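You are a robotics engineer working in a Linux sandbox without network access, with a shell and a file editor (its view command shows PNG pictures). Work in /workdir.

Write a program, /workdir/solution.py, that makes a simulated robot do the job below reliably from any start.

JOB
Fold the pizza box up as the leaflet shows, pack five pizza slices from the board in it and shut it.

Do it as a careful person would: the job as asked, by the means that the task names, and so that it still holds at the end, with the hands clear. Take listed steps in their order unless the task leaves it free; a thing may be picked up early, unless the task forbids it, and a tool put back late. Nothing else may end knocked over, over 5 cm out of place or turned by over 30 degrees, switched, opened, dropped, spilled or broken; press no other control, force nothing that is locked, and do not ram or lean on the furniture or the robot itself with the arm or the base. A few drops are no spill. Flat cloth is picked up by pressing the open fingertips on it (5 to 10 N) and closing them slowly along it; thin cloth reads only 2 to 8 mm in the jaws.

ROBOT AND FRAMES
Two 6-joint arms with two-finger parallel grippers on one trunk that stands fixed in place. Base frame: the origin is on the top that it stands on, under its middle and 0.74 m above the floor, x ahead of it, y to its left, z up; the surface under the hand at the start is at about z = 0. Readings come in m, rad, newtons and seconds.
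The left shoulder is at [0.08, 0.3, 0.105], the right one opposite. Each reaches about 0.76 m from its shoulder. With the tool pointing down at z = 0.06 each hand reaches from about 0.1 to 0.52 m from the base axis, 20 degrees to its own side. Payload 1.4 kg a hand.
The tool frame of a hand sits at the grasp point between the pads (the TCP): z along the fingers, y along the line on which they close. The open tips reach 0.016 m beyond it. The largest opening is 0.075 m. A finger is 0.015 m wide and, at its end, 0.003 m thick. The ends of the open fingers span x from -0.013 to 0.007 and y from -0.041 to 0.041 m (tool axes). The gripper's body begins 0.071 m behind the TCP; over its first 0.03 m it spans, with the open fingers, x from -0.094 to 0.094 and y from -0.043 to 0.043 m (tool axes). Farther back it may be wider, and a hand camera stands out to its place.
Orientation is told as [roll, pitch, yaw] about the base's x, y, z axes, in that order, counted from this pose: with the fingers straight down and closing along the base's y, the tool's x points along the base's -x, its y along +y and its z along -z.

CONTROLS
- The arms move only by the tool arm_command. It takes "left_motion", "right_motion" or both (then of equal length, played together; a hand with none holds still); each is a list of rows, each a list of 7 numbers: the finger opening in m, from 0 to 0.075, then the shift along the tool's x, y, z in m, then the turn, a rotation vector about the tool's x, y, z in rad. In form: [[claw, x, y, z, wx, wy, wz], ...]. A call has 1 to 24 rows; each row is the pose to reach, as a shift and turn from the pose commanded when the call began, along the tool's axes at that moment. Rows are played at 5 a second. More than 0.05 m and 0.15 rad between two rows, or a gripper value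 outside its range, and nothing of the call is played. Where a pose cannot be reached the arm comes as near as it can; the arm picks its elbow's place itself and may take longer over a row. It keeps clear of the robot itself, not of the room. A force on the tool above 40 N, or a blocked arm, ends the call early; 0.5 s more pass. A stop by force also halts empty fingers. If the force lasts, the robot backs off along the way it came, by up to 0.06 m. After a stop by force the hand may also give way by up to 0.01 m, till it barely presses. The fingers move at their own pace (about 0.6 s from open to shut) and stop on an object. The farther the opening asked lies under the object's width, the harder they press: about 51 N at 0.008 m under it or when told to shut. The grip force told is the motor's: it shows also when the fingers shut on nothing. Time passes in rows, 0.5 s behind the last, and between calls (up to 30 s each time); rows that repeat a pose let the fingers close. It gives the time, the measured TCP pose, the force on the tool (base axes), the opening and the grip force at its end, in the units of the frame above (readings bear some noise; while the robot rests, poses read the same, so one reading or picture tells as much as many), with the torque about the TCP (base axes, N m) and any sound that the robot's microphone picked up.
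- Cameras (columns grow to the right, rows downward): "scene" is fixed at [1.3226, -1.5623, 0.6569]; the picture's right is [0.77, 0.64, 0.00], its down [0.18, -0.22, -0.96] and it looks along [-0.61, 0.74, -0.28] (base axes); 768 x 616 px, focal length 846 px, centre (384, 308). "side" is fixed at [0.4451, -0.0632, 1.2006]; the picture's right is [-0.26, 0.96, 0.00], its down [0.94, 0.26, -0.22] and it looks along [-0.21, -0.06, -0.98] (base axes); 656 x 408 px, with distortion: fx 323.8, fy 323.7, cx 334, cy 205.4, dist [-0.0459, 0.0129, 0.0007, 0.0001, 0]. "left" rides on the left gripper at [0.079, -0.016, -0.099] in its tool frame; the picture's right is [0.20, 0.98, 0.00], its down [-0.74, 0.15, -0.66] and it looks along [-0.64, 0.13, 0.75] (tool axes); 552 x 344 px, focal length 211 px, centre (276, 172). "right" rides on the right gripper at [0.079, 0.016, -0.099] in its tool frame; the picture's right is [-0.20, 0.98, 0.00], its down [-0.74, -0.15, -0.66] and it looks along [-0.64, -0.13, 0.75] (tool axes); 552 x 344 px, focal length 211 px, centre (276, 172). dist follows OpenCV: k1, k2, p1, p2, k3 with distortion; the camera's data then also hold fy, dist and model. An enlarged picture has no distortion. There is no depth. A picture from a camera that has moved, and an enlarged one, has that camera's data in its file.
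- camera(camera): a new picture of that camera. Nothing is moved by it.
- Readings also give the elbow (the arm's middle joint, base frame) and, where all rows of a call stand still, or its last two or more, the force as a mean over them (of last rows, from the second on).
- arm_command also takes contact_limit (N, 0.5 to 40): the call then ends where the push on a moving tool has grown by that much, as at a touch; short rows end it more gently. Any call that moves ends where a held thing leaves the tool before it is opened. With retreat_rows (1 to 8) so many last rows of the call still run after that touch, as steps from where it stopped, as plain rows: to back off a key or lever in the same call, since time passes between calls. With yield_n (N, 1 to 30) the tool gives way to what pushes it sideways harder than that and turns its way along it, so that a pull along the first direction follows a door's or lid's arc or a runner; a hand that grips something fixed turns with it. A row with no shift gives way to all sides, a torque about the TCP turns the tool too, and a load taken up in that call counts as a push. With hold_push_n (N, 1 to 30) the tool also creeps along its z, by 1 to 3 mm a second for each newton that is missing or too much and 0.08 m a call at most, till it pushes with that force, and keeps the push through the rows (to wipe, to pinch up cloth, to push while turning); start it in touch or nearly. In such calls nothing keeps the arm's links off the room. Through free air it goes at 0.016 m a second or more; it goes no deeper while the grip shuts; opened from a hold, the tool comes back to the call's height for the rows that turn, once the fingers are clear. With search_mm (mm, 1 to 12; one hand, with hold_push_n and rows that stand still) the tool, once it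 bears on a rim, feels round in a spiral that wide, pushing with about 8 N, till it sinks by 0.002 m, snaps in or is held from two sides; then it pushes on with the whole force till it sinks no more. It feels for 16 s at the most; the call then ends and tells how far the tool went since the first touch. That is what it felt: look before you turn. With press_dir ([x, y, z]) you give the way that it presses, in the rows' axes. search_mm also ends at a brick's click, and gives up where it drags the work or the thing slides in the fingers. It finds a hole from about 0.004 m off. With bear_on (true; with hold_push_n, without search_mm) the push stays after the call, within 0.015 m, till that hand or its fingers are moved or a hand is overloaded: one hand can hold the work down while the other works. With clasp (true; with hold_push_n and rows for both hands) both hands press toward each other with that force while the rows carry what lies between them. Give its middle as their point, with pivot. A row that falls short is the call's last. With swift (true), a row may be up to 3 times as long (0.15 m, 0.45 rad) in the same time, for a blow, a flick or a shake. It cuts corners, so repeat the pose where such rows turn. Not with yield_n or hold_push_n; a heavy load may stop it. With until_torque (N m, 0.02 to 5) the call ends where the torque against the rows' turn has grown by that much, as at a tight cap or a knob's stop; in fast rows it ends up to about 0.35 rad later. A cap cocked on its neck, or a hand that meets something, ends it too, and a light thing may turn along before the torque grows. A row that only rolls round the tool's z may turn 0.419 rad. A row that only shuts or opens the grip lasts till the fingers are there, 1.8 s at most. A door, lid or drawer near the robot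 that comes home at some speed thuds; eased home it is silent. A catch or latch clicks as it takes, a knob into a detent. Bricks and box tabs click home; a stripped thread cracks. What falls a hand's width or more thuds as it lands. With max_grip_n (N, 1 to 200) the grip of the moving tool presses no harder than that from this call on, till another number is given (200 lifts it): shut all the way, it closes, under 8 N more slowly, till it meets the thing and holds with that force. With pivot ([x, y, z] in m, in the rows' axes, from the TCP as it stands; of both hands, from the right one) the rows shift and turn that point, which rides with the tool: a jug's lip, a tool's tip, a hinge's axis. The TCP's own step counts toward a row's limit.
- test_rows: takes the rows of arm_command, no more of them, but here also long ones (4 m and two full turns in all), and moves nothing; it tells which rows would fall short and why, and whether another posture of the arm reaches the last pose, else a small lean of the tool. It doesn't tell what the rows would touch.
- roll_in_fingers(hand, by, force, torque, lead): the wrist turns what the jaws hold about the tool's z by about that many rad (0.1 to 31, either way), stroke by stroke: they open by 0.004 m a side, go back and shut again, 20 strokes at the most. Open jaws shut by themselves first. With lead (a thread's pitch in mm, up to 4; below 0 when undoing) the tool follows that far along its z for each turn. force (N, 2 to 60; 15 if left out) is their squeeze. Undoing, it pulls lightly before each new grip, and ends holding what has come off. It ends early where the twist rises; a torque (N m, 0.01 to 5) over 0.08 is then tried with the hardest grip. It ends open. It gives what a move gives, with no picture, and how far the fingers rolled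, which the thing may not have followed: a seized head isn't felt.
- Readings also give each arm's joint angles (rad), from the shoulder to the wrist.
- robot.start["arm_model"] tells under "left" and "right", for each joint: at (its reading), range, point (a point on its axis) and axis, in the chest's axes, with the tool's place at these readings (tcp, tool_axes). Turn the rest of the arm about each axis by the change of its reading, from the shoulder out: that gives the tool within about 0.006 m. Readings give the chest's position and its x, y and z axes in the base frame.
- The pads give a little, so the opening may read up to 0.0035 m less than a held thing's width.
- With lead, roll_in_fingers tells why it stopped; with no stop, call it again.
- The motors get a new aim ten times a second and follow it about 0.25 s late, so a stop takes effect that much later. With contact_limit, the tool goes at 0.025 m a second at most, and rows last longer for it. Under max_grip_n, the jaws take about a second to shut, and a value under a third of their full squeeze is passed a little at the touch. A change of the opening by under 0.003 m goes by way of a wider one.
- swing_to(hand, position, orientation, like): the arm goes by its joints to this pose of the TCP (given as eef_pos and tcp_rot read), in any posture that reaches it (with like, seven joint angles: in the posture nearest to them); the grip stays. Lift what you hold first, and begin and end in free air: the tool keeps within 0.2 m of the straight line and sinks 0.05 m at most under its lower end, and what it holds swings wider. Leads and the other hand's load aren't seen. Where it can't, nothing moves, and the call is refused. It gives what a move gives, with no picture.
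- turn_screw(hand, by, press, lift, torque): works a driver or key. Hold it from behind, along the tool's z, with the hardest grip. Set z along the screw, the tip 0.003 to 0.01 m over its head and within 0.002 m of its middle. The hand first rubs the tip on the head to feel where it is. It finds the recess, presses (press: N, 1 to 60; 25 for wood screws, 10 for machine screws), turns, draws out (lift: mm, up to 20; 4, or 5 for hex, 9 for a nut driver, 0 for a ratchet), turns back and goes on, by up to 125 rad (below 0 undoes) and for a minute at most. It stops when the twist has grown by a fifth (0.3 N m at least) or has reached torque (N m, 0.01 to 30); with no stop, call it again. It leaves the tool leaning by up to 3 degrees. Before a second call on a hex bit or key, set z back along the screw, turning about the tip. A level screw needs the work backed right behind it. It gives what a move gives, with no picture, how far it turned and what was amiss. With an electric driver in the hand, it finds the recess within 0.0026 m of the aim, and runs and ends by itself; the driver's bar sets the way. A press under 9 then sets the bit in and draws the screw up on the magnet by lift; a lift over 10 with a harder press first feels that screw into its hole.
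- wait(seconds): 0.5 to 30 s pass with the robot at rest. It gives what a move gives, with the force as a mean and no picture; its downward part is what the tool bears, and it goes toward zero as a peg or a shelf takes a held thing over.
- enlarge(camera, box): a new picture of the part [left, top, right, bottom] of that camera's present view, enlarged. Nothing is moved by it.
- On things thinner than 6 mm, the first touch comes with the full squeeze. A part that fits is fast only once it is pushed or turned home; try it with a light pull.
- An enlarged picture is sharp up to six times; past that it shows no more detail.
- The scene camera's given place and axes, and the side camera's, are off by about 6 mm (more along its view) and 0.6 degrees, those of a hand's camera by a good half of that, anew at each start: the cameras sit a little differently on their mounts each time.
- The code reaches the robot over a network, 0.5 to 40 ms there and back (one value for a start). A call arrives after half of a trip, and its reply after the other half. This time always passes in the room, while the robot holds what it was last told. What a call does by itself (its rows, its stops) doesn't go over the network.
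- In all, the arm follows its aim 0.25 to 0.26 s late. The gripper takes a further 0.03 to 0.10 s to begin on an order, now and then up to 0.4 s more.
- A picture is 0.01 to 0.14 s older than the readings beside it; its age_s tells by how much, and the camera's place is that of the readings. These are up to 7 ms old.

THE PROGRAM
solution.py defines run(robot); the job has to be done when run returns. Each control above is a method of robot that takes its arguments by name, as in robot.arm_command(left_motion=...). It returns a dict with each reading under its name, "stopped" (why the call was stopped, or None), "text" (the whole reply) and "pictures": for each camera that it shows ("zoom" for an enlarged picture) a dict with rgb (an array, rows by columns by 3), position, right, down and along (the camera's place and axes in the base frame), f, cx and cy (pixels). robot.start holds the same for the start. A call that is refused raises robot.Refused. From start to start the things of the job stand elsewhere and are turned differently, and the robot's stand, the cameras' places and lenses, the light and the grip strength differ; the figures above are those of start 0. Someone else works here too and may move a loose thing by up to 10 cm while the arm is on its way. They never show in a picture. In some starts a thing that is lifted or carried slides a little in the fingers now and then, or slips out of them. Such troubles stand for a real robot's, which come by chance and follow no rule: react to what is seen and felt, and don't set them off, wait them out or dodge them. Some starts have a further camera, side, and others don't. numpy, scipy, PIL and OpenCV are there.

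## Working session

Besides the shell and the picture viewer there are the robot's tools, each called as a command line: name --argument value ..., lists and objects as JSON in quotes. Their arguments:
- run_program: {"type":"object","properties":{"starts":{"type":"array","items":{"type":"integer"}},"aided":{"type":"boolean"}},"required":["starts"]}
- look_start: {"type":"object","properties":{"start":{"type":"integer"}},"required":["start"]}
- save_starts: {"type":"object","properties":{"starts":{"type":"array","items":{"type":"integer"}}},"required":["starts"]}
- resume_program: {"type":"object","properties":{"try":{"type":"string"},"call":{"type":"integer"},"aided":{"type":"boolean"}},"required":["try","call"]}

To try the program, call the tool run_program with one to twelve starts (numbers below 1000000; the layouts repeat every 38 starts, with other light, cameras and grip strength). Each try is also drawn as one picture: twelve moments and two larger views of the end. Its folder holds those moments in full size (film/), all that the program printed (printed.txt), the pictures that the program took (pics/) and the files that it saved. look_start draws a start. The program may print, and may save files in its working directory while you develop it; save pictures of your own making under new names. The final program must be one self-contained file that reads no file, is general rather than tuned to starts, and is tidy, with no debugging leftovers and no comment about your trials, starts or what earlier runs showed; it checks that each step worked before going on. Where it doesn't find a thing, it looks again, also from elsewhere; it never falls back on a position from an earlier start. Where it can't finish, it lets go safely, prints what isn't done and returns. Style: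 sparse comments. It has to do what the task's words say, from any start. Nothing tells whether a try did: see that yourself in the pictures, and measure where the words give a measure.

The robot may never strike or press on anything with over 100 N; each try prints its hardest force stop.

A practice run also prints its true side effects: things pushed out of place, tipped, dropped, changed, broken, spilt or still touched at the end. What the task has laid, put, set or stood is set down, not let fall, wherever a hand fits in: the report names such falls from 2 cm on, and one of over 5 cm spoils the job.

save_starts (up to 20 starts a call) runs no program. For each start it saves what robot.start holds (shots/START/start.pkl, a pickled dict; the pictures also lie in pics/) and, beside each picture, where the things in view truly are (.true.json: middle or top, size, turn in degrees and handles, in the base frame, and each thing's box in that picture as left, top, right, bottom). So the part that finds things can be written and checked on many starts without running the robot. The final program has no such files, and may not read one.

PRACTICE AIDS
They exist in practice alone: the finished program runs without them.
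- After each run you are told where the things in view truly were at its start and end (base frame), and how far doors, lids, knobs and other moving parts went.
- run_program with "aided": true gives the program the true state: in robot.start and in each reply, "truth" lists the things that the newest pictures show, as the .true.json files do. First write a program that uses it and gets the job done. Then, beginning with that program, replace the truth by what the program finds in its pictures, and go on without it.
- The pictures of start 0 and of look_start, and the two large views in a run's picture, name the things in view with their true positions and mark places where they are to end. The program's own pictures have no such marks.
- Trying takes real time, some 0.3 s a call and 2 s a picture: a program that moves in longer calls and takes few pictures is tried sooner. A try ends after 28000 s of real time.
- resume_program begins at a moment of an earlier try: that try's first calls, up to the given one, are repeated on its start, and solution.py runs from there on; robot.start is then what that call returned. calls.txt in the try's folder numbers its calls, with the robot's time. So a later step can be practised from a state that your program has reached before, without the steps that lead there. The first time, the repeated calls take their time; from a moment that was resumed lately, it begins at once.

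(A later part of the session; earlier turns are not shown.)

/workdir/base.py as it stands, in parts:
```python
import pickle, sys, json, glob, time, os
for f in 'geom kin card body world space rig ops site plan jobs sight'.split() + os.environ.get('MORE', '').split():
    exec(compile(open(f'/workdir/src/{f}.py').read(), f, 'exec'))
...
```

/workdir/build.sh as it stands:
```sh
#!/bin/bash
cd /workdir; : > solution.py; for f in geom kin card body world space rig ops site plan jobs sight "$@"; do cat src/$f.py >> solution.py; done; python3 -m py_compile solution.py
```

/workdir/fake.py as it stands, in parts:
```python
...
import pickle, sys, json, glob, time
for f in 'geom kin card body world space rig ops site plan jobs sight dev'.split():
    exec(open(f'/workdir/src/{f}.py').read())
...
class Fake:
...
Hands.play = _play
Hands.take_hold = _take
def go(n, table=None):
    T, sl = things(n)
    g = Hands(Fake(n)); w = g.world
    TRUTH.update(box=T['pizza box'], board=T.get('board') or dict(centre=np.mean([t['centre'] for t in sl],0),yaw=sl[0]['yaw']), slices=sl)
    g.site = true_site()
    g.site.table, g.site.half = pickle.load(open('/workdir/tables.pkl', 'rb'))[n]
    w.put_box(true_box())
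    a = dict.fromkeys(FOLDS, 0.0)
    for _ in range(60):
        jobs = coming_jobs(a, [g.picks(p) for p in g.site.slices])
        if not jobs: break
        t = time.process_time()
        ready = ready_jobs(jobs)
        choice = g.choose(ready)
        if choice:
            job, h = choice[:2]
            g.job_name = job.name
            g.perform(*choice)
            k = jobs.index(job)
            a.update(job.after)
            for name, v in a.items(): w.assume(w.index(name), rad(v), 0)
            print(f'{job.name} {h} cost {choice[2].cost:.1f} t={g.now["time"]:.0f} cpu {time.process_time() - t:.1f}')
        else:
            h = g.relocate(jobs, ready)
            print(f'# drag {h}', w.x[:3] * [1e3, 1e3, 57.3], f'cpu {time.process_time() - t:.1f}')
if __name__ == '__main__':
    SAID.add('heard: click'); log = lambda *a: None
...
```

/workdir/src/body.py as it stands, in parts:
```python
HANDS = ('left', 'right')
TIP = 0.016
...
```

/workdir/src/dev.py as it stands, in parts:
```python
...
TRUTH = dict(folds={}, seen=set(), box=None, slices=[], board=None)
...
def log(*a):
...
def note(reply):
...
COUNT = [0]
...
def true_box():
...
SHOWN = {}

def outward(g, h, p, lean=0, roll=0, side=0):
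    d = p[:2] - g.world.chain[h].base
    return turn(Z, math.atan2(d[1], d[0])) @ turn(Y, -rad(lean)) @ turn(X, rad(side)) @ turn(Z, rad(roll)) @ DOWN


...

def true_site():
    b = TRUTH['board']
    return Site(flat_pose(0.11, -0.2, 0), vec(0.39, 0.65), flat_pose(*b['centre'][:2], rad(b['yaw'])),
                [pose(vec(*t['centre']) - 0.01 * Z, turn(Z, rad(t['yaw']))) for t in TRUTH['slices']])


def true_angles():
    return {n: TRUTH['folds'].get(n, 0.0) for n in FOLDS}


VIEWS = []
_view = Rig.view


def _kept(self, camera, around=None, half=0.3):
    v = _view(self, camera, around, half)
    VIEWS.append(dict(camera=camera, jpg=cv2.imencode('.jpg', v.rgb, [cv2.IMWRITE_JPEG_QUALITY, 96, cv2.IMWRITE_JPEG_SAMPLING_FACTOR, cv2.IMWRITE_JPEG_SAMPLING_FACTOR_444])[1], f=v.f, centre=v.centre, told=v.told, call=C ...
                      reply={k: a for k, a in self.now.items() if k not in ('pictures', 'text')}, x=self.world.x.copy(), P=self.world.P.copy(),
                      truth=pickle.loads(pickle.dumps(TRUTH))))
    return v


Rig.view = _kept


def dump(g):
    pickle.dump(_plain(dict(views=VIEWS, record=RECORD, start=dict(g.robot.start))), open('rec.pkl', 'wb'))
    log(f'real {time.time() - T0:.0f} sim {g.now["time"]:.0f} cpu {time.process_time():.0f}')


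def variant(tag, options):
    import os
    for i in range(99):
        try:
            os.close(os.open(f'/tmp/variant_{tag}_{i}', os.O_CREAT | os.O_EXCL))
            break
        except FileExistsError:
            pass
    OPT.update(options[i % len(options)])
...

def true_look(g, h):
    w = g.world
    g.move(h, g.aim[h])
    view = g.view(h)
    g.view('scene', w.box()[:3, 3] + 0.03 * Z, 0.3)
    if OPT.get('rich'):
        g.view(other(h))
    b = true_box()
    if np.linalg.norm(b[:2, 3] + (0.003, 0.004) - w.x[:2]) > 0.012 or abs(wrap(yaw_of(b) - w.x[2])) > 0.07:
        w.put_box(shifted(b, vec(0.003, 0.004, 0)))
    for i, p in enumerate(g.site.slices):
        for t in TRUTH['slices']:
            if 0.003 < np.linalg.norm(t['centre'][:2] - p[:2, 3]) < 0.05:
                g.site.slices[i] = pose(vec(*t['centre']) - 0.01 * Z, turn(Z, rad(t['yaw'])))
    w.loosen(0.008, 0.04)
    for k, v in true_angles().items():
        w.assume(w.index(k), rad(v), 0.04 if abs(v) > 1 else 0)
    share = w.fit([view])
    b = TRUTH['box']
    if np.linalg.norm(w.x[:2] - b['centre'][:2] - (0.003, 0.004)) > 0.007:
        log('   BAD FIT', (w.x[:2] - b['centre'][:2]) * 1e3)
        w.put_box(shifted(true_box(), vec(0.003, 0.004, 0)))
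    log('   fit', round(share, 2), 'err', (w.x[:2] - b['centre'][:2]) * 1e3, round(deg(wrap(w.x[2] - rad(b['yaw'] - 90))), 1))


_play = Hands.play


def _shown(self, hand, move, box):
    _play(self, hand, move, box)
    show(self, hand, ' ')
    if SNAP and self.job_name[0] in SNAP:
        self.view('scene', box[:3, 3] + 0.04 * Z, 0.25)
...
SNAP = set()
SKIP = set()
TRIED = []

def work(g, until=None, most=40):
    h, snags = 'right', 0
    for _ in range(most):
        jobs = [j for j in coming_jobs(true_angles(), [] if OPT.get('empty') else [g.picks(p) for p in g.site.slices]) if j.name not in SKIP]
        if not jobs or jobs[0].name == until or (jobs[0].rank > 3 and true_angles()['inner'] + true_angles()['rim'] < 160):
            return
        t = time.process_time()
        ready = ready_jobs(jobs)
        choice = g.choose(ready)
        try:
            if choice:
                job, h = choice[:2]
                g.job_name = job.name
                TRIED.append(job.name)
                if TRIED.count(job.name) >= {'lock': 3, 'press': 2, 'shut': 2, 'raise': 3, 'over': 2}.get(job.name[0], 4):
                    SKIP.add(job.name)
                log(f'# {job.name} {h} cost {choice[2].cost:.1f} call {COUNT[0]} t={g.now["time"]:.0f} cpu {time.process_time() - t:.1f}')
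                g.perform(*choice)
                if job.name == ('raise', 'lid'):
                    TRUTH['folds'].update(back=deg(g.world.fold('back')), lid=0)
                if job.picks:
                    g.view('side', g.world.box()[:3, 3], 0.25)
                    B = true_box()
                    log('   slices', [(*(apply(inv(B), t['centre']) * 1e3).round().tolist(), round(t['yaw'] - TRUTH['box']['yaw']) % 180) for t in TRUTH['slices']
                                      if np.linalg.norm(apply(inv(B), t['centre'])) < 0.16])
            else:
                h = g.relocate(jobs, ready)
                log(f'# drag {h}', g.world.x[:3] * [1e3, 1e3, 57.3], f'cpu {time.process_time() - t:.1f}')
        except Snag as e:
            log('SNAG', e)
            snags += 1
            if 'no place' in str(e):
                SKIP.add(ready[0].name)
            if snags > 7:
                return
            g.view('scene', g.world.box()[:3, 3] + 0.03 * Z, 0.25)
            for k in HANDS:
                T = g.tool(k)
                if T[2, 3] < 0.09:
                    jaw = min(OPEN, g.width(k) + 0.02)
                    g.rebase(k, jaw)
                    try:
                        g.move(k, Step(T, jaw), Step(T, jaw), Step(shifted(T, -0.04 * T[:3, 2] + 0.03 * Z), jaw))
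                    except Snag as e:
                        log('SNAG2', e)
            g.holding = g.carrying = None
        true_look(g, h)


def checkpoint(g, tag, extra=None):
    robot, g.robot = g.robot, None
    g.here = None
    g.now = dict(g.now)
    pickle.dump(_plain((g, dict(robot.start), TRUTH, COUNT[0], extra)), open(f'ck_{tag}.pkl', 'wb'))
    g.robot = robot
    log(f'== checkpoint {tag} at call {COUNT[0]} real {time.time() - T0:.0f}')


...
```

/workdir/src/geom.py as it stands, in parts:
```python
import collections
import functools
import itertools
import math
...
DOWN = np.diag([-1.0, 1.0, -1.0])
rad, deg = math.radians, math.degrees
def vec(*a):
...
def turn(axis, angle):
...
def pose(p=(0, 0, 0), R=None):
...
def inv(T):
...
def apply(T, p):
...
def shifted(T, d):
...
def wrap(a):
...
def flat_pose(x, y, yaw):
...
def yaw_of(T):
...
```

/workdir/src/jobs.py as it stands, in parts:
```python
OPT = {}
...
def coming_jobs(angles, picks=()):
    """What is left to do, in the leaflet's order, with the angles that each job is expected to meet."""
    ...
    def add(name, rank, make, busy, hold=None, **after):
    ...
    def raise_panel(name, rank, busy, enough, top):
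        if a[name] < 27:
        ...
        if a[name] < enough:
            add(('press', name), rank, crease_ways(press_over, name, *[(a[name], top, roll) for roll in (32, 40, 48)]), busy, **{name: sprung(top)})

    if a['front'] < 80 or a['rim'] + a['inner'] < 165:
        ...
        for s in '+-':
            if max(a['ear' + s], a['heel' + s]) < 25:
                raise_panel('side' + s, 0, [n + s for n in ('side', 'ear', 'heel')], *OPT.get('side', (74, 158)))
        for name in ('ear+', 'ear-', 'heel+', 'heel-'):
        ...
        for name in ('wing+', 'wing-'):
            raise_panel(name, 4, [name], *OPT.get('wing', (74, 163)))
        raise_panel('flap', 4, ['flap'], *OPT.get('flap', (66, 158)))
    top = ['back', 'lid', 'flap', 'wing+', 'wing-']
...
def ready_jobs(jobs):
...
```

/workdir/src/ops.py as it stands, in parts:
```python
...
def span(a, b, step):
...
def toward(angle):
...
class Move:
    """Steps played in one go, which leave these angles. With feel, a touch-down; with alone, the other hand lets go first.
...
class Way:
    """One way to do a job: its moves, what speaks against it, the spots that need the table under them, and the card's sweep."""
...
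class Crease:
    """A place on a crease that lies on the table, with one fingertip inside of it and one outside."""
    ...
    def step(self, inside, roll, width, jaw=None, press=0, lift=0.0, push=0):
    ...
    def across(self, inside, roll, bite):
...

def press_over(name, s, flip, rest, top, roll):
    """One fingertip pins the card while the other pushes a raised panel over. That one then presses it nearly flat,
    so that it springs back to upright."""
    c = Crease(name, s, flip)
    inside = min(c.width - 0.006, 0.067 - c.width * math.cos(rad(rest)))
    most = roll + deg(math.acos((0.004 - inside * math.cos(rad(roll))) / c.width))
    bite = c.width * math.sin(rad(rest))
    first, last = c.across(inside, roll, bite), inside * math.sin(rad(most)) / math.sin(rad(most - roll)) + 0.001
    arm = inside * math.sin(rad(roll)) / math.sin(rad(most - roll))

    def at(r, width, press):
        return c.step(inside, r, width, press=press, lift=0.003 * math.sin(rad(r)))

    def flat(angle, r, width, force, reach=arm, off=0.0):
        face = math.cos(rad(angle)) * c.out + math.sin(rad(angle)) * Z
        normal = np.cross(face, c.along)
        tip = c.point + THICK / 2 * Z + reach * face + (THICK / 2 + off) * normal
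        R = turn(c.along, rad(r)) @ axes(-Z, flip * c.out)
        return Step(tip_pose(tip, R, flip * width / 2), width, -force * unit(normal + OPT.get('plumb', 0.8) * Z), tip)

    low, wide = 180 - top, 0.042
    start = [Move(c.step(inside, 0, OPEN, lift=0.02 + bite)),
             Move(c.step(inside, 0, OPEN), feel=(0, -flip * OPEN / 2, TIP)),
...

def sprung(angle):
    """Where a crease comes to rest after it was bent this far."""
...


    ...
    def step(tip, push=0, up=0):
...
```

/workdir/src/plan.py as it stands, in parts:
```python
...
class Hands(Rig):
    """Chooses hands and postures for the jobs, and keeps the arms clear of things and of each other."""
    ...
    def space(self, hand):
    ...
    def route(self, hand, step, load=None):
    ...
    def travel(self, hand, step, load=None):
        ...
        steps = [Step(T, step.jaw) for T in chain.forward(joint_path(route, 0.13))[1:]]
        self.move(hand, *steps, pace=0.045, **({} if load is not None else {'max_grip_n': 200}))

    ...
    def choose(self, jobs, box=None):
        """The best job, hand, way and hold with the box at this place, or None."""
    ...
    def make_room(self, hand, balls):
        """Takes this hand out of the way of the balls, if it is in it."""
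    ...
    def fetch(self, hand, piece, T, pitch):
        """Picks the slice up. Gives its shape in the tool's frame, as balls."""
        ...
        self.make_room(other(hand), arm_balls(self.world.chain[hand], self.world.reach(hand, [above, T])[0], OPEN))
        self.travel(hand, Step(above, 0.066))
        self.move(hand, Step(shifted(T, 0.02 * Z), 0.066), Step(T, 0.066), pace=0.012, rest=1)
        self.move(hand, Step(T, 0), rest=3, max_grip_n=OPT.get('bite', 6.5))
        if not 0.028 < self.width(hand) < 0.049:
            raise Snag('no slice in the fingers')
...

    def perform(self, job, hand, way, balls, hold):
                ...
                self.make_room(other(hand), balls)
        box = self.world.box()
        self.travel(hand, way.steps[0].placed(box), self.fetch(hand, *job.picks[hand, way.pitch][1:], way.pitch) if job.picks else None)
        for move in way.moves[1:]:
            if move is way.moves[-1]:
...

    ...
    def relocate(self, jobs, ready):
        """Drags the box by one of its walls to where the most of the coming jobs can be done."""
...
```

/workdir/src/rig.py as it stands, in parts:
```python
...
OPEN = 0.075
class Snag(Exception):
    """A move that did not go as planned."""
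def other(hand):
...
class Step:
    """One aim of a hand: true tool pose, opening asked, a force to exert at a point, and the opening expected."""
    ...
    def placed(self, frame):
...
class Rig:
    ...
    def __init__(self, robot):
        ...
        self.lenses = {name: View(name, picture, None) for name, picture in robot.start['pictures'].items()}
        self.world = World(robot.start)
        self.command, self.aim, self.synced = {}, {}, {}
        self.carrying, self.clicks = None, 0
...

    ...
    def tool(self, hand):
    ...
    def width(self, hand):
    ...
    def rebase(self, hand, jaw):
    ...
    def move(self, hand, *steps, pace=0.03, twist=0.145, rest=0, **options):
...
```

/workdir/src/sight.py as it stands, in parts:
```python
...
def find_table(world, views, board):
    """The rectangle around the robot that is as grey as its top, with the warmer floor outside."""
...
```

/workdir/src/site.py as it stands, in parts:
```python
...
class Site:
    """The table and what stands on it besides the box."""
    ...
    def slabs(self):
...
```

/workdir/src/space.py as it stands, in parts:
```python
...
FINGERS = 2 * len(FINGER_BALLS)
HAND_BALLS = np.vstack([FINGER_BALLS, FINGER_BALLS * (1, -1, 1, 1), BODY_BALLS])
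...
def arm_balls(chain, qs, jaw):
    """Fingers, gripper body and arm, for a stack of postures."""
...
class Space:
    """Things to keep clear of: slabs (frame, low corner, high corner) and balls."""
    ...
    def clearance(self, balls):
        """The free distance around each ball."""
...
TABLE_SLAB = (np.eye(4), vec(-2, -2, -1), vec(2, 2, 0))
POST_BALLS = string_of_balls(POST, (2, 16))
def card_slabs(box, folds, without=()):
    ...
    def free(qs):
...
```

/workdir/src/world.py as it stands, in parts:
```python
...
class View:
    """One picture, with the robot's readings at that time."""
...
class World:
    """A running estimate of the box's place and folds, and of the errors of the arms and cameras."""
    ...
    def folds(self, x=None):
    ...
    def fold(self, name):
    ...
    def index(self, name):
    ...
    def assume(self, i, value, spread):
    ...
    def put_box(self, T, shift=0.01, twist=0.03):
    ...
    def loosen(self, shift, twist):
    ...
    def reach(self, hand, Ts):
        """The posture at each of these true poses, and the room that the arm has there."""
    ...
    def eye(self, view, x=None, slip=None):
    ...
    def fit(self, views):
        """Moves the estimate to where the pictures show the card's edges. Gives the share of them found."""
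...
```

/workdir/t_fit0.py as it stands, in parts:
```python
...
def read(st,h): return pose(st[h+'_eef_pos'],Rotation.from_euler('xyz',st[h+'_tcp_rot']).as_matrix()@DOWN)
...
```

```bash
cd /workdir; grep -h -A4 "^# ('press'" runs/038_start1/log.txt | cut -c1-150 | head -48; python3 - <<'E'
exec(open('base.py').read())
for name,rest in (('side+',30),('side+',38),('side+',68),('wing+',40),('wing+',74)):
  for roll in (32,40,48):
    c=Crease(name,0,1)
    inside = min(c.width - 0.006, 0.067 - c.width * math.cos(rad(rest)))
    most = roll + deg(math.acos((0.004 - inside * math.cos(rad(roll))) / c.width))
    print(name,rest,roll,round(inside*1e3),round(most),'last',round(1e3*inside * math.sin(rad(most)) / math.sin(rad(most - roll))+1),'arm',round(1e3*inside * math.sin(rad(roll)) / math.sin(rad(most - roll))))
E
python3 rec.py 038_start1 30 75 scene 3
```

```text
# ('press', 'side-') right cost 0.6 call 66 t=132 cpu 0.4
  r tip=-37,-140,2 w=75 e=0,0,0 F=-1,-1,6 g=0 
  r tip=-36,-108,6 w=14 e=-0,-1,0 F=-1,-5,10 g=0 box=290,-114,2 3 t0 side-=125
  r tip=-33,-148,60 w=75 e=-0,-1,-0 F=0,1,-1 g=0 box=290,-113,2 3 t0 side-=68
   fit 0.62 err [3.5 3.3] 0.2
# ('press', 'side-') right cost 0.3 call 75 t=146 cpu 0.4
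  r tip=2,-121,2 w=75 e=0,0,0 F=1,-1,8 g=0 
  r tip=3,-96,9 w=26 e=-1,-1,1 F=1,-3,10 g=3 box=290,-114,2 2 t0 ear-=-2 heel-=-2 side-=136
  r tip=9,-129,60 w=75 e=-0,-1,-1 F=-1,0,-1 g=0 box=290,-113,2 2 t0 side-=76
   fit 0.67 err [3.  3.3] 1.3
--
# ('press', 'side+') right cost 0.4 call 90 t=185 cpu 0.2
  r tip=0,137,2 w=75 e=0,0,0 F=0,3,9 g=0 box=307,-150,2 31 t0 side-=76
  r tip=3,107,8 w=16 e=1,-0,-0 F=-1,2,11 g=4 box=307,-149,2 31 t0 ear+=-2 heel+=-2 side+=136
  r tip=4,145,61 w=75 e=1,-0,1 F=-0,1,-1 g=0 side+=73
   fit 0.81 err [2.7 4.2] 1.1
# ('press', 'side+') right cost 0.3 call 98 t=202 cpu 0.2
  r tip=-40,122,2 w=75 e=0,0,0 F=1,4,11 g=0 
  r tip=-37,97,9 w=26 e=1,0,-0 F=-3,0,10 g=2 box=307,-150,2 31 t0 side+=136
  r tip=-36,133,61 w=75 e=1,-0,0 F=1,-1,-1 g=0 box=308,-151,2 31 t0 side+=77
   fit 0.73 err [2.6 4.3] 0.9
--
# ('press', 'wing-') right cost 0.3 call 293 t=585 cpu 0.4
  r tip=-215,-123,1 w=75 e=0,0,0 F=-0,1,7 g=0 
  r tip=-214,-98,6 w=19 e=0,-0,-0 F=3,0,8 g=1 wing-=138
  r tip=-215,-137,53 w=75 e=1,-1,0 F=0,-0,-0 g=0 box=231,-72,2 -253 t0 wing-=74
   fit 0.64 err [5.4 4.7] 0.2
# ('press', 'wing-') right cost 0.3 call 301 t=604 cpu 0.3
  r tip=-215,-123,1 w=75 e=0,0,0 F=4,0,9 g=0 
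  r tip=-214,-93,6 w=19 e=0,1,-0 F=0,0,13 g=1 wing-=148
  r tip=-213,-137,54 w=75 e=0,-1,1 F=-1,-1,-2 g=0 box=232,-73,2 -253 t0 wing-=82
   fit 0.67 err [4.2 4.7] 0.5
# ('press', 'flap') right cost 0.3 call 309 t=616 cpu 0.2
  r tip=-277,-4,1 w=75 e=0,0,0 F=-0,0,6 g=0 
  r tip=-255,-5,9 w=24 e=-0,-1,1 F=2,-1,10 g=2 flap=125
  r tip=-289,-5,52 w=75 e=-1,-1,-0 F=1,-0,-1 g=0 box=231,-72,2 -253 t0 flap=67
   fit 0.74 err [2.9 2.1] 1.1
# ('press', 'flap') right cost 0.3 call 317 t=632 cpu 0.2
  r tip=-279,-4,2 w=75 e=0,0,0 F=-1,-0,5 g=0 
  r tip=-253,-5,9 w=26 e=0,-1,1 F=4,0,12 g=2 box=232,-73,2 -253 t0 flap=126
  r tip=-287,-6,53 w=75 e=-1,-1,-0 F=-0,0,-1 g=0 box=231,-73,2 -253 t0 flap=71
   fit 0.72 err [3.3 2.9] 1.1
--
# ('press', 'wing+') right cost 0.3 call 351 t=700 cpu 0.1
  r tip=-197,123,1 w=75 e=0,0,0 F=-1,-2,8 g=0 
  r tip=-198,96,6 w=18 e=-0,-0,1 F=-2,-3,12 g=0 wing+=145
  r tip=-202,133,52 w=75 e=-0,-1,-0 F=0,0,-1 g=0 box=189,-174,2 -153 t0 wing+=79
   fit 0.52 err [5.1 3.2] 0.3
side+ 30 32 24 142 last 17 arm 14
side+ 30 40 24 147 last 15 arm 16
side+ 30 48 24 153 last 13 arm 19
side+ 38 32 28 146 last 18 arm 16
side+ 38 40 28 151 last 16 arm 19
side+ 38 48 28 156 last 13 arm 22
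side+ 68 32 43 164 last 17 arm 31
side+ 68 40 43 166 last 14 arm 34
side+ 68 48 43 168 last 11 arm 37
wing+ 40 32 35 161 last 16 arm 24
wing+ 40 40 35 164 last 13 arm 27
wing+ 40 48 35 166 last 10 arm 30
wing+ 74 32 35 161 last 16 arm 24
wing+ 74 40 35 164 last 13 arm 27
wing+ 74 48 35 166 last 10 arm 30
```

```bash
cd /workdir; python3 - <<'E'
s=open('/workdir/src/ops.py').read()
a=s.index('def press_over'); b=s.index('def sprung')
s=s[:a]+'''def press_over(name, s, flip, rest, top, roll):
    """One fingertip pins the card; the other presses a raised panel nearly flat, so that it springs back to upright."""
    c = Crease(name, s, flip)
    inside = min(c.width - 0.006, 0.067 - c.width * math.cos(rad(rest)))
    most = min(top, roll + deg(math.acos((OPT.get('spare', 0.0) - inside * math.cos(rad(roll))) / c.width)))
    bite = c.width * math.sin(rad(rest))
    first, last = c.across(inside, roll, bite), inside * math.sin(rad(most)) / math.sin(rad(most - roll)) + 0.001

    def at(r, width, press):
        return c.step(inside, r, width, press=press, lift=0.003 * math.sin(rad(r)))

    return Way(Move(c.step(inside, 0, OPEN, lift=0.02 + bite)),
               Move(c.step(inside, 0, OPEN), feel=(0, -flip * OPEN / 2, TIP)),
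               Move(at(0, c.across(inside, 0, bite), 12), *[at(r, c.across(inside, r, bite), 18 - r / 8) for r in span(0, roll, 7)[1:]],
                    *[at(roll, w, 12) for w in span(first, last, 0.005)[1:]], max_grip_n=OPT.get('crush', 25), rest=8),
               Move(*[at(roll * (1 - k), last + k * (0.066 - last), 6) for k in np.linspace(0, 1, 10)[1:]],
                    c.step(inside - 0.008, 0, OPEN, lift=0.005), c.step(inside - 0.008, 0, OPEN, lift=c.width + 0.012),
                    leaves={name: sprung(most - 14)}),
               cost=(top - most) / 20 + roll / 100, ground=[c.point - inside * c.out])


'''+s[b:]
open('/workdir/src/ops.py','w').write(s)
s=open('/workdir/src/jobs.py').read()
s=s.replace("OPT.get('side', (74, 158))","OPT.get('side', (78, 168))").replace("OPT.get('wing', (74, 163))","OPT.get('wing', (78, 170))").replace("OPT.get('flap', (66, 158))","OPT.get('flap', (70, 165))")
s=s.replace("**{name: sprung(top)})","**{name: 85})")
open('/workdir/src/jobs.py','w').write(s)
E
cat > fk.sh <<'E'
#!/bin/bash
for n in "$@"; do OMP_NUM_THREADS=1 timeout 900 python3 fake.py $n > f$n.txt 2>&1; done
E
chmod +x fk.sh; (./fk.sh 0 3 4 10 13 16 19 7 2 > /dev/null 2>&1 &) ; (./fk.sh 6 11 14 18 12 8 9 15 17 > /dev/null 2>&1 &) ; sleep 1
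```

```text
(no output)
```

```bash
cd /workdir; cat > src/packer.py <<'E'


EYE = vec(0.079, 0, -0.099)
SIGHTS = [(azimuth, tilt, turn(Z, rad(azimuth)) @ turn(Y, -rad(tilt - 18)) @ DOWN, turn(Z, rad(azimuth)) @ toward(tilt - 90))
          for azimuth in range(-180, 180, 20) for tilt in (5, 18, 30, 42, 54)]


class Packer(Hands):
    """Looks, decides what is to do next, does it, and looks again."""

    def peer(self, hand, target, distance, azimuth=None, tilt=20):
        """Takes the hand's camera to where it sees the target past the fingers, and gives its picture, or None."""
        w, chain = self.world, self.world.chain[hand]
        if azimuth is None:
            azimuth = np.degrees(np.arctan2(*(target[:2] - chain.base)[::-1]))
        options = [(abs(wrap(rad(a - azimuth))) + abs(t - tilt) / 40 + 3 * (k - 1), pose(target - k * distance * ray - R @ EYE, R))
                   for a, t, R, ray in SIGHTS for k in (1, 1.25, 1.5)]
        cost, Ts = (np.array(a) for a in zip(*options))
        q, room = w.reach(hand, Ts)
        things = Space([TABLE_SLAB] + card_slabs(w.box(), w.folds()) + self.site.slabs(), POST_BALLS)
        for i in [i for i in np.argsort(cost) if room[i] > 0.15][:25]:
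            balls = arm_balls(chain, q[i], OPEN)
            if things.clearance(balls).min() > 0.03:
                self.make_room(other(hand), balls)
                if self.route(hand, Step(Ts[i], OPEN)):
                    self.travel(hand, Step(Ts[i], OPEN))
                    return self.view(hand)

    def survey(self):
        views = [self.view(camera, (0.3, y, 0), 0.4) for camera in self.fixed for y in (0.22, -0.22)]
        for hand, s in zip(HANDS, (1, -1)):
            views += [self.peer(hand, vec(0.3, s * y, 0), 0.36, s * azimuth, 18) for y, azimuth in ((0.1, -90), (0.36, -60), (0.5, 60))]
        return [view for view in views if view]

    def calibration_views(self, hand):
        box, base = self.world.box(), self.world.chain[hand].base
        spots = apply(box, [(u, v, 0) for u in (-0.13, 0.08) for v in (-0.09, 0.09)])
        spots = spots[np.argsort(np.abs(np.linalg.norm(spots[:, :2] - base, axis=1) - 0.3))]
        for spot, roll, tilt in zip(spots[[0, 1, 0, 2]], (0, 75, -75, 0), (20, 25, 25, 42)):
            view = self.peer(hand, spot, 0.21, np.degrees(np.arctan2(*(spot[:2] - base)[::-1])) + roll, tilt)
            if view:
                yield view

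    def recover(self):
        """Opens both hands and backs them off the work."""
        for hand in sorted(HANDS, key=lambda h: h == self.holding):
            T, jaw = self.tool(hand), min(OPEN, self.width(hand) + 0.02)
            if self.space(hand).clearance(self.balls(hand))[:FINGERS].min() < 0.012:
                self.rebase(hand, jaw)
                with contextlib.suppress(Snag):
                    self.move(hand, Step(T, jaw), Step(T, jaw), Step(shifted(T, -0.035 * T[:3, 2] + 0.025 * Z), jaw), max_grip_n=200)
        self.holding = self.carrying = None
E
python3 - <<'E'
s=open('/workdir/src/geom.py').read()
s=s.replace("import collections\n","import collections\nimport contextlib\n",1)
open('/workdir/src/geom.py','w').write(s)
s=open('/workdir/src/rig.py').read()
s=s.replace("        self.world = World(robot.start)\n","        self.fixed = [name for name in self.lenses if name not in HANDS]\n        self.world = World(robot.start)\n")
open('/workdir/src/rig.py','w').write(s)
s=open('/workdir/src/plan.py').read()
s=s.replace("self.move(hand, *steps, pace=0.045, **(","self.move(hand, *steps, pace=0.045 if load is None else 0.03, rest=1, **(")
s=s.replace("""        box = self.world.box()
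        self.travel(hand, way.steps[0].placed(box), self.fetch(hand, *job.picks[hand, way.pitch][1:], way.pitch) if job.picks else None)
        for move""","""        load = self.fetch(hand, *job.picks[hand, way.pitch][1:], way.pitch) if job.picks else None
        self.travel(hand, way.steps[0].placed(self.world.box()), load)
        box = self.check_box(hand)
        for move""")
s=s.replace("""        self.travel(hand, Step(above, 0.066))
""","""        self.travel(hand, Step(above, 0.066))
        T = self.check_slice(hand, piece) @ inv(piece) @ T
        above = shifted(T, 0.05 * Z)
""")
open('/workdir/src/plan.py','w').write(s)

s=open('/workdir/src/dev.py').read()
a=s.index('def outward'); b=s.index('def true_site')
s=s[:a]+s[b:]
s=s.replace("""    b = TRUTH['board']
    return Site(flat_pose(0.11, -0.2, 0), vec(0.39, 0.65), flat_pose(*b['centre'][:2], rad(b['yaw'])),
                [pose(vec(*t['centre']) - 0.01 * Z, turn(Z, rad(t['yaw']))) for t in TRUTH['slices']])
""","""    b = TRUTH['board']
    return Site(np.eye(4), vec(1, 1), flat_pose(*b['centre'][:2], rad(b['yaw'])), [true_slice(t) for t in TRUTH['slices']])


def true_slice(t):
    return pose(vec(*t['centre']) - 0.01 * Z, turn(Z, rad(t['yaw'])))


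def true_check_box(self, hand):
    w = self.world
    view = self.view(hand)
    before = w.x.copy()
    w.loosen(0.003, 0.015)
    share = w.fit([view])
    b = TRUTH['box']
    err = w.x[:2] - b['centre'][:2] - (0.003, 0.004)
    log('   check', round(share, 2), 'moved', (w.x[:2] - before[:2]) * 1e3, 'err', err * 1e3)
    if np.linalg.norm(err) > 0.008:
        log('   BAD CHECK')
        w.put_box(shifted(true_box(), vec(0.003, 0.004, 0)))
        if np.linalg.norm(w.x[:2] - before[:2]) > 0.015:
            raise Snag('box moved')
    return w.box()


def true_check_slice(self, hand, piece):
    self.view(hand)
    t = min(TRUTH['slices'], key=lambda t: np.linalg.norm(t['centre'][:2] - piece[:2, 3]))
    d = np.linalg.norm(t['centre'][:2] - piece[:2, 3])
    if d > 0.015:
        self.view('scene', piece[:3, 3], 0.3)
        raise Snag(f'slice moved {d:.3f}')
    return shifted(piece, vec(*(t['centre'][:2] - piece[:2, 3]) + (0.003, 0.004), 0))


Hands.check_box, Hands.check_slice = true_check_box, true_check_slice
""")
a=s.index('def true_look'); b=s.index('_play = Hands.play')
s=s[:a]+'''def true_look(g, h):
    w = g.world
    view = g.view(h)
    g.view('scene', w.box()[:3, 3] + 0.03 * Z, 0.3)
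    if OPT.get('side_view') and 'side' in g.fixed:
        g.view('side', w.box()[:3, 3] + 0.03 * Z, 0.3)
    b = true_box()
    if np.linalg.norm(b[:2, 3] + (0.003, 0.004) - w.x[:2]) > 0.012 or abs(wrap(yaw_of(b) - w.x[2])) > 0.07:
        w.put_box(shifted(b, vec(0.003, 0.004, 0)))
    w.loosen(0.008, 0.04)
    for k, v in true_angles().items():
        w.assume(w.index(k), rad(v), 0.04 if abs(v) > 1 else 0)
    share = w.fit([view])
    b = TRUTH['box']
    if np.linalg.norm(w.x[:2] - b['centre'][:2] - (0.003, 0.004)) > 0.007:
        log('   BAD FIT', (w.x[:2] - b['centre'][:2]) * 1e3)
        w.put_box(shifted(true_box(), vec(0.003, 0.004, 0)))
    ang = ' '.join(f"{k}={v:.0f}" for k, v in sorted(TRUTH['folds'].items()) if abs(v - SHOWN.get(k, 0)) > 1.5)
    SHOWN.update(TRUTH['folds'])
    log('   fit', round(share, 2), 'err', (w.x[:2] - b['centre'][:2]) * 1e3, round(deg(wrap(w.x[2] - rad(b['yaw'] - 90))), 1), ' tip= ' + ang)


def true_slices(g):
    g.view('side', g.site.board[:3, 3], 0.6)
    g.site.board = true_site().board
    B = inv(true_box())
    g.site.slices = [true_slice(t) for t in TRUTH['slices'] if np.abs(apply(B, t['centre'])[:2] / (0.09, 0.135)).max() > 1]
    log('   slices', len(g.site.slices), [(*(apply(B, t['centre']) * 1e3).round().tolist(), round(t['yaw'] - TRUTH['box']['yaw']) % 180) for t in TRUTH['slices']
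                      if np.abs(apply(B, t['centre'])[:2] / (0.09, 0.135)).max() <= 1])


'''+s[b:]
a=s.index('def work(g'); b=s.index('def checkpoint')
s=s[:a]+'''def work(g, until=None, most=40):
    h, snags, picks = 'right', 0, None
    for _ in range(most):
        key = [p.tobytes() for p in g.site.slices]
        if not picks or picks[0] != key:
            picks = key, [] if OPT.get('empty') else [g.picks(p) for p in g.site.slices]
        jobs = [j for j in coming_jobs(true_angles(), picks[1]) if j.name not in SKIP]
        if not jobs or jobs[0].name == until or (jobs[0].rank > 3 and true_angles()['inner'] + true_angles()['rim'] < 160):
            return
        if g.now['time'] > OPT.get('limit', 1250):
            log('OUT OF TIME')
            return
        t = time.process_time()
        ready = ready_jobs(jobs)
        choice = g.choose(ready)
        try:
            if choice:
                job, h = choice[:2]
                g.job_name = job.name
                TRIED.append(job.name)
                if TRIED.count(job.name) >= {'lock': 2, 'press': 3, 'shut': 3, 'raise': 4, 'tuck': 2}.get(job.name[0], 5):
                    SKIP.add(job.name)
                log(f'# {job.name} {h} cost {choice[2].cost:.1f} call {COUNT[0]} t={g.now["time"]:.0f} cpu {time.process_time() - t:.1f}')
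                g.perform(*choice)
                if job.name == ('raise', 'lid'):
                    TRUTH['folds'].update(back=deg(g.world.fold('back')), lid=0)
            else:
                g.job_name = ('drag', 'box')
                h = g.relocate(jobs, ready)
                log(f'# drag {h}', g.world.x[:3] * [1e3, 1e3, 57.3], f'cpu {time.process_time() - t:.1f}')
        except Snag as e:
            log('SNAG', e)
            snags += 1
            g.tries[g.job_name] += 1
            if 'no place' in str(e):
                SKIP.add(ready[0].name)
            if snags > 8:
                return
            g.view('scene', g.world.box()[:3, 3] + 0.03 * Z, 0.25)
            g.recover()
        true_look(g, h)
        if jobs[0].rank in (5, 6):
            true_slices(g)


def _plain(o):
    if isinstance(o, dict):
        return {k: _plain(v) for k, v in o.items()}
    if isinstance(o, (list, tuple)):
        return (list if isinstance(o, list) else tuple)(_plain(v) for v in o)
    return o
'''
open('/workdir/src/dev.py','w').write(s)
s=open('/workdir/fake.py').read()
s=s.replace("jobs sight dev'","jobs sight packer dev'").replace("Hands.take_hold = _take\n","Hands.take_hold = _take\nHands.check_box = lambda self, hand: self.world.box()\nHands.check_slice = lambda self, hand, piece: piece\n")
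open('/workdir/fake_new.py','w').write(s)
E
sed -i 's/jobs sight "\$@"/jobs sight packer "$@"/' build.sh; sed -i "s/jobs sight'/jobs sight packer'/" base.py; for n in 0 3 4 10 13 16 19 7 2 6 11 14 18 12 8 9 15 17; do [ -f f$n.txt ] && { echo "== $n"; sed -E "s/ cost.*//; s/ cpu.*//; s/[(',)]//g" f$n.txt | tail -40 | tr '\n' '|' | cut -c1-900; echo; }; done
```

```text
== 0

== 6
```

```bash
cd /workdir; mv fake_new.py fake.py; cat > src/e18.py <<'E'


def run(robot):
    note(robot.start)
    variant('e24', [dict(), dict(wing=(60, 130), flap=(55, 125), side=(78, 176), side_view=1), dict(wing=(70, 150), flap=(66, 145), ear=(66, 150), spare=0.003),
                    dict(side=(80, 172), heel=(84, 175), stay=60, side_view=1)])
    g = Packer(robot)
    w = g.world
    g.site = Site(np.eye(4), vec(1, 1), flat_pose(9, 9, 0), [])
    g.job_name = ('survey', '')
    try:
        views = [View(c, p, robot.start) for c, p in robot.start['pictures'].items()]
        g.survey()
        g.view('side')
        g.site = true_site()
        g.site.table, g.site.half = find_table(w, views, g.site.board)
        w.put_box(true_box())
        g.job_name = ('calibrate', '')
        for h in sorted(HANDS, key=lambda h: np.linalg.norm(w.chain[h].base - w.x[:2])):
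            for v in g.calibration_views(h):
                log('cal', h, round(w.fit([v]), 2), (w.x[:2] - true_box()[:2, 3]) * 1e3, w.x[w.part[h]][:3] * 1e3)
        SNAP.update(['shut', 'pack4'])
        work(g, None, 70)
    finally:
        dump(g)
E
cat > t_fs.py <<'E'
exec(open('fake.py').read().split("if __name__")[0])
log = lambda *a: None
for n in map(int,sys.argv[1:]):
    T, sl = things(n)
    g = Packer(Fake(n)); w = g.world
    g.view=lambda c,*a: (c, g.tool(c)[:3,3].round(2) if c in HANDS else 0)
    g.site = Site(np.eye(4), vec(1, 1), flat_pose(9, 9, 0), [])
    t=time.process_time()
    v=g.survey(); print(n,[tuple(a[1].tolist()) for a in v[4:]], g.now['time'], time.process_time()-t)
    TRUTH['box']=T['pizza box']; w.put_box(true_box())
    for h in HANDS: print([tuple(a[1].tolist()) for a in g.calibration_views(h)], g.now['time'], time.process_time()-t)
E
python3 t_fs.py 1 5 11
```

```text
1 [] 0.0 0.05755942699999994
[] 0.0 0.19510791100000002
[] 0.0 0.31782188199999983
5 [] 0.0 0.04458751400000005
[] 0.0 0.17063854600000017
[] 0.0 0.30412854999999994
11 [] 0.0 0.04646696199999978
[] 0.0 0.17769610199999963
[] 0.0 0.30877698900000006
```

```bash
cd /workdir; python3 - <<'E'
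s=open('/workdir/src/packer.py').read()
s=s.replace("""            if things.clearance(balls).min() > 0.03:
""","""            free = things.clearance(balls)
            if free.min() > 0.003 and free[:len(HAND_BALLS)].min() > 0.03:
""")
open('/workdir/src/packer.py','w').write(s)
E
python3 t_fs.py 1 5 11; for n in 0 3 4 10 13 16 19 7 2 6 11 14 18 12 8 9 15 17; do [ -s f$n.txt ] && { echo "== $n"; sed -E "s/ cost.*//; s/ cpu.*//; s/[(',)]//g" f$n.txt | tail -40 | tr '\n' '|' | cut -c1-900; echo; }; done
```

```text
1 [(0.22, 0.25, 0.18), (0.22, 0.35, 0.18), (0.22, -0.25, 0.18), (0.22, -0.35, 0.18)] 12.399999999999999 14.536583366999999
[(0.17, -0.04, 0.1), (0.35, -0.05, 0.1), (0.17, -0.04, 0.1), (0.16, -0.2, 0.1)] 36.0 26.982655438000002
[(0.17, -0.03, 0.1), (0.38, -0.23, 0.1), (0.16, -0.05, 0.1), (0.35, -0.06, 0.1)] 53.7 43.688177007
5 [(0.22, 0.25, 0.18), (0.22, 0.35, 0.18), (0.22, -0.25, 0.18), (0.22, -0.35, 0.18)] 13.600000000000001 15.968776229
[(0.36, 0.15, 0.1), (0.12, 0.03, 0.1), (0.35, 0.16, 0.1), (0.3, 0.01, 0.1)] 27.6 35.883577562999996
[(0.11, 0.04, 0.1), (0.31, -0.02, 0.1), (0.12, 0.03, 0.1), (0.14, 0.18, 0.1)] 48.00000000000001 59.845914314000005
11 [(0.22, 0.25, 0.18), (0.22, 0.35, 0.18), (0.22, -0.25, 0.18), (0.22, -0.35, 0.18)] 12.8 17.807970534999995
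[(0.34, 0.26, 0.1), (0.13, 0.06, 0.1), (0.32, 0.27, 0.1), (0.32, 0.1, 0.1)] 26.2 37.03941642400001
[(0.13, 0.06, 0.1), (0.36, 0.06, 0.1), (0.13, 0.06, 0.1), (0.11, 0.21, 0.1)] 54.800000000000004 53.02765489299999
== 0
pry side+ right|pry side- right|press side+ right|press side- right|tuck ear- right|tuck heel+ left|tuck ear+ left|# drag right [ 256. -180.  107.]|tuck heel- right|pry inner right|# drag right [ 236. -200.   97.]|raise front left|# drag right [ 236. -120.   87.]|lock front left|pry wing- right|press wing- right|# drag right [ 376. -380.  -63.]|pry wing+ right|pry flap right|press flap right|press wing+ right|# drag right [ 376. -360. -143.]|# drag right [ 296. -160.  117.]|raise lid right|pack0 slice right|pack1 slice right|pack2 slice left|pack3 slice right|pack4 slice right|Traceback most recent call last:|  File "/workdir/fake.py" line 71 in <module>|    if __name__ == __main__:|        ^^^^^^^^^^^^^^^^^^^^|  File "/workdir/fake.py" line 67 in go|    printf{job.name} {h}|        ^^^^^^^^^^^^^^^^^^^^^^^|  File "<string>" line 339 in relocate|Snag: no place for the box|

== 3
pry side- left|press side- left|# drag left [ 121.   30. -167.]|pry side+ left|press side+ left|tuck heel+ right|tuck ear+ right|tuck heel- left|Traceback most recent call last:|  File "/workdir/fake.py" line 73 in <module>|    gointsys.argv[1]|    ~~^^^^^^^^^^^^^^^^^^|  File "/workdir/fake.py" line 63 in go|    g.perform*choice|    ~~~~~~~~~^^^^^^^^^|  File "<string>" line 247 in perform|  File "<string>" line 103 in travel|Snag: no free path|

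== 6
pry side+ left|pry side- left|press side+ left|press side- left|tuck ear- right|tuck ear+ left|tuck heel+ left|# drag left [244.  95.  51.]|tuck heel- right|# drag left [104.  15.  21.]|pry inner left|raise front left|lock front left|# drag left [264. 115.  51.]|pry wing- right|press wing- right|pry flap left|press flap left|# drag left [324. 115.  61.]|pry wing+ right|press wing+ right|# drag left [324.  35. 131.]|raise lid right|pack0 slice left|pack1 slice left|pack2 slice left|pack3 slice left|pack4 slice left|shut lid right|

== 11
Traceback most recent call last:|  File "/workdir/fake.py" line 71 in <module>|    gointsys.argv[1]|    ~~^^^^^^^^^^^^^^^^^^|  File "/workdir/fake.py" line 61 in go|    g.perform*choice|    ~~~~~~~~~^^^^^^^^^|  File "<string>" line 248 in perform|  File "<string>" line 94 in true_check_box|  File "<string>" line 131 in _kept|  File "<string>" line 150 in view|  File "<string>" line 43 in _logged|  File "<string>" line 46 in call|AttributeError: Fake object has no attribute camera|

== 14
Traceback most recent call last:|  File "/workdir/fake.py" line 71 in <module>|    gointsys.argv[1]|    ~~^^^^^^^^^^^^^^^^^^|  File "/workdir/fake.py" line 61 in go|    g.perform*choice|    ~~~~~~~~~^^^^^^^^^|  File "<string>" line 248 in perform|  File "<string>" line 94 in true_check_box|  File "<string>" line 131 in _kept|  File "<string>" line 150 in view|  File "<string>" line 43 in _logged|  File "<string>" line 46 in call|AttributeError: Fake object has no attribute camera|

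== 18
Traceback most recent call last:|  File "/workdir/fake.py" line 71 in <module>|    gointsys.argv[1]|    ~~^^^^^^^^^^^^^^^^^^|  File "/workdir/fake.py" line 61 in go|    g.perform*choice|    ~~~~~~~~~^^^^^^^^^|  File "<string>" line 248 in perform|  File "<string>" line 94 in true_check_box|  File "<string>" line 131 in _kept|  File "<string>" line 150 in view|  File "<string>" line 43 in _logged|  File "<string>" line 46 in call|AttributeError: Fake object has no attribute camera|

== 12
Traceback most recent call last:|  File "/workdir/fake.py" line 71 in <module>|    if __name__ == __main__:|        ^^^^^^^^^^^^^^^^^^^^|  File "/workdir/fake.py" line 61 in go|    job h = choice[:2]|    ^^^^^^^^^^^^^^^^^^|  File "<string>" line 248 in perform|  File "<string>" line 94 in true_check_box|  File "<string>" line 131 in _kept|  File "<string>" line 150 in view|  File "<string>" line 43 in _logged|  File "<string>" line 46 in call|AttributeError: Fake object has no attribute camera|

== 8
pry side+ right|pry side- right|press side+ right|press side- right|tuck ear- right|tuck heel- right|# drag right [ 275. -185.  -72.]|tuck ear+ right|# drag right [275. -65. -12.]|# drag left [315. 155.  68.]|tuck heel+ right|pry inner left|raise front left|lock front left|# drag left [235. 115.  48.]|pry wing- right|press wing- right|Traceback most recent call last:|  File "/workdir/fake.py" line 73 in <module>|    gointsys.argv[1]|    ~~^^^^^^^^^^^^^^^^^^|  File "/workdir/fake.py" line 69 in go|    h = g.relocatejobs ready|  File "<string>" line 342 in relocate|Snag: no place for the box|

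== 9
pry side- right|press side- right|# drag right [ 312. -258.  180.]|pry side+ right|press side+ right|tuck ear- left|tuck heel+ right|tuck ear+ right|# drag right [ 332. -318.  100.]|tuck heel- right|pry inner right|raise front left|Traceback most recent call last:|  File "/workdir/fake.py" line 73 in <module>|    gointsys.argv[1]|    ~~^^^^^^^^^^^^^^^^^^|  File "/workdir/fake.py" line 69 in go|    h = g.relocatejobs ready|  File "<string>" line 342 in relocate|Snag: no place for the box|
```

```bash
cd /workdir; cat > t_fs2.py <<'E'
exec(open('fake.py').read().split("if __name__")[0])
log = lambda *a: None
import cProfile,pstats
n=1
T, sl = things(n)
g = Packer(Fake(n)); w = g.world
g.view=lambda c,*a: (c, g.tool(c)[:3,3].round(2) if c in HANDS else 0)
g.site = Site(np.eye(4), vec(1, 1), flat_pose(9, 9, 0), [])
np.set_printoptions(precision=2)
pr=cProfile.Profile(); pr.enable()
v=g.survey(); print(v)
pr.disable(); pstats.Stats(pr).sort_stats('cumtime').print_stats(14)
E
python3 t_fs2.py 2>&1 | cut -c1-170 | grep -v "^$" | head -30
```

```text
[('scene', 0), ('scene', 0), ('side', 0), ('side', 0), ('left', array([0.22, 0.25, 0.18])), ('left', array([0.22, 0.35, 0.18])), ('right', array([ 0.22, -0.25,  0.18])), 
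         2978362 function calls (2978337 primitive calls) in 27.138 seconds
   Ordered by: cumulative time
   List reduced from 321 to 14 due to restriction <14>
   ncalls  tottime  percall  cumtime  percall filename:lineno(function)
        1    0.001    0.001   27.137   27.137 <string>:30(survey)
        6    0.021    0.003   27.137    4.523 <string>:11(peer)
        8    0.001    0.000   26.863    3.358 <string>:93(route)
        8    0.164    0.021   26.803    3.350 <string>:73(free_path)
      588    0.004    0.000   18.425    0.031 <string>:77(free)
      596   14.124    0.024   17.164    0.029 <string>:41(clearance)
        4    0.000    0.000   12.820    3.205 <string>:97(travel)
     3398    2.628    0.001    6.659    0.002 <string>:54(joints)
      872    0.111    0.000    5.510    0.006 <string>:88(routes)
     2480    0.053    0.000    5.362    0.002 <string>:84(raised)
      864    0.022    0.000    2.240    0.003 <string>:81(room)
    80714    2.156    0.000    2.156    0.000 {method 'reduce' of 'numpy.ufunc' objects}
```

```bash
cd /workdir; cat >> t_fs2.py <<'E'
E
cat > t_fs3.py <<'E'
exec(open('fake.py').read().split("if __name__")[0])
log = lambda *a: None
g = Packer(Fake(1)); w = g.world
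g.site = Site(np.eye(4), vec(1, 1), flat_pose(9, 9, 0), [])
np.set_printoptions(precision=3)
b=g.balls('left'); c=g.space('left').clearance(b); i=np.argsort(c)[:4]; print(i,c[i],b[i],len(b))
target=vec(0.3,0.1,0)
for a,t,R,ray in SIGHTS:
  if a in(-80,-100,-60) and t in (18,30):
    T=pose(target-0.36*ray-R@EYE,R); q,room=w.reach('left',[T]); b=arm_balls(w.chain['left'],q[0],OPEN)
    c=Space([TABLE_SLAB]+g.site.slabs(),POST_BALLS).clearance(b)
    print(a,t,T[:3,3],q[0].round(2),room,c.argmin(),c.min())
print(w.chain['left'].range.T)
E
python3 t_fs3.py
```

```text
[52 53  0 15] [0.009 0.057 0.103 0.104] [[0.08  0.3   0.105 0.046]
 [0.102 0.3   0.153 0.046]
 [0.398 0.335 0.107 0.004]
 [0.399 0.257 0.108 0.004]] 69
-100 18 [0.306 0.132 0.243] [ 0.73  0.31  0.97  1.86  1.57 -1.02] [-0.325] 52 0.008899999999999991
-100 30 [0.314 0.181 0.231] [ 0.47  0.12  1.24  1.72  1.37 -1.27] [-0.185] 52 0.008899999999999991
-80 18 [0.294 0.132 0.243] [ 0.72  0.33  0.95  1.87  1.57 -0.68] [-0.33] 52 0.008899999999999991
-80 30 [0.286 0.181 0.231] [ 0.51  0.01  1.36  1.64  1.41 -0.87] [-0.102] 52 0.008899999999999991
-60 18 [0.284 0.128 0.243] [ 0.71  0.34  0.93  1.87  1.57 -0.34] [-0.334] 52 0.008899999999999991
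-60 30 [0.259 0.171 0.231] [ 0.59 -0.07  1.44  1.58  1.48 -0.45] [-0.046] 52 0.008900000000000005
[[-2.583 -1.536  0.035 -1.536  0.035 -2.059]
 [ 3.019  2.059  3.054  1.536  3.107  2.059]]
```

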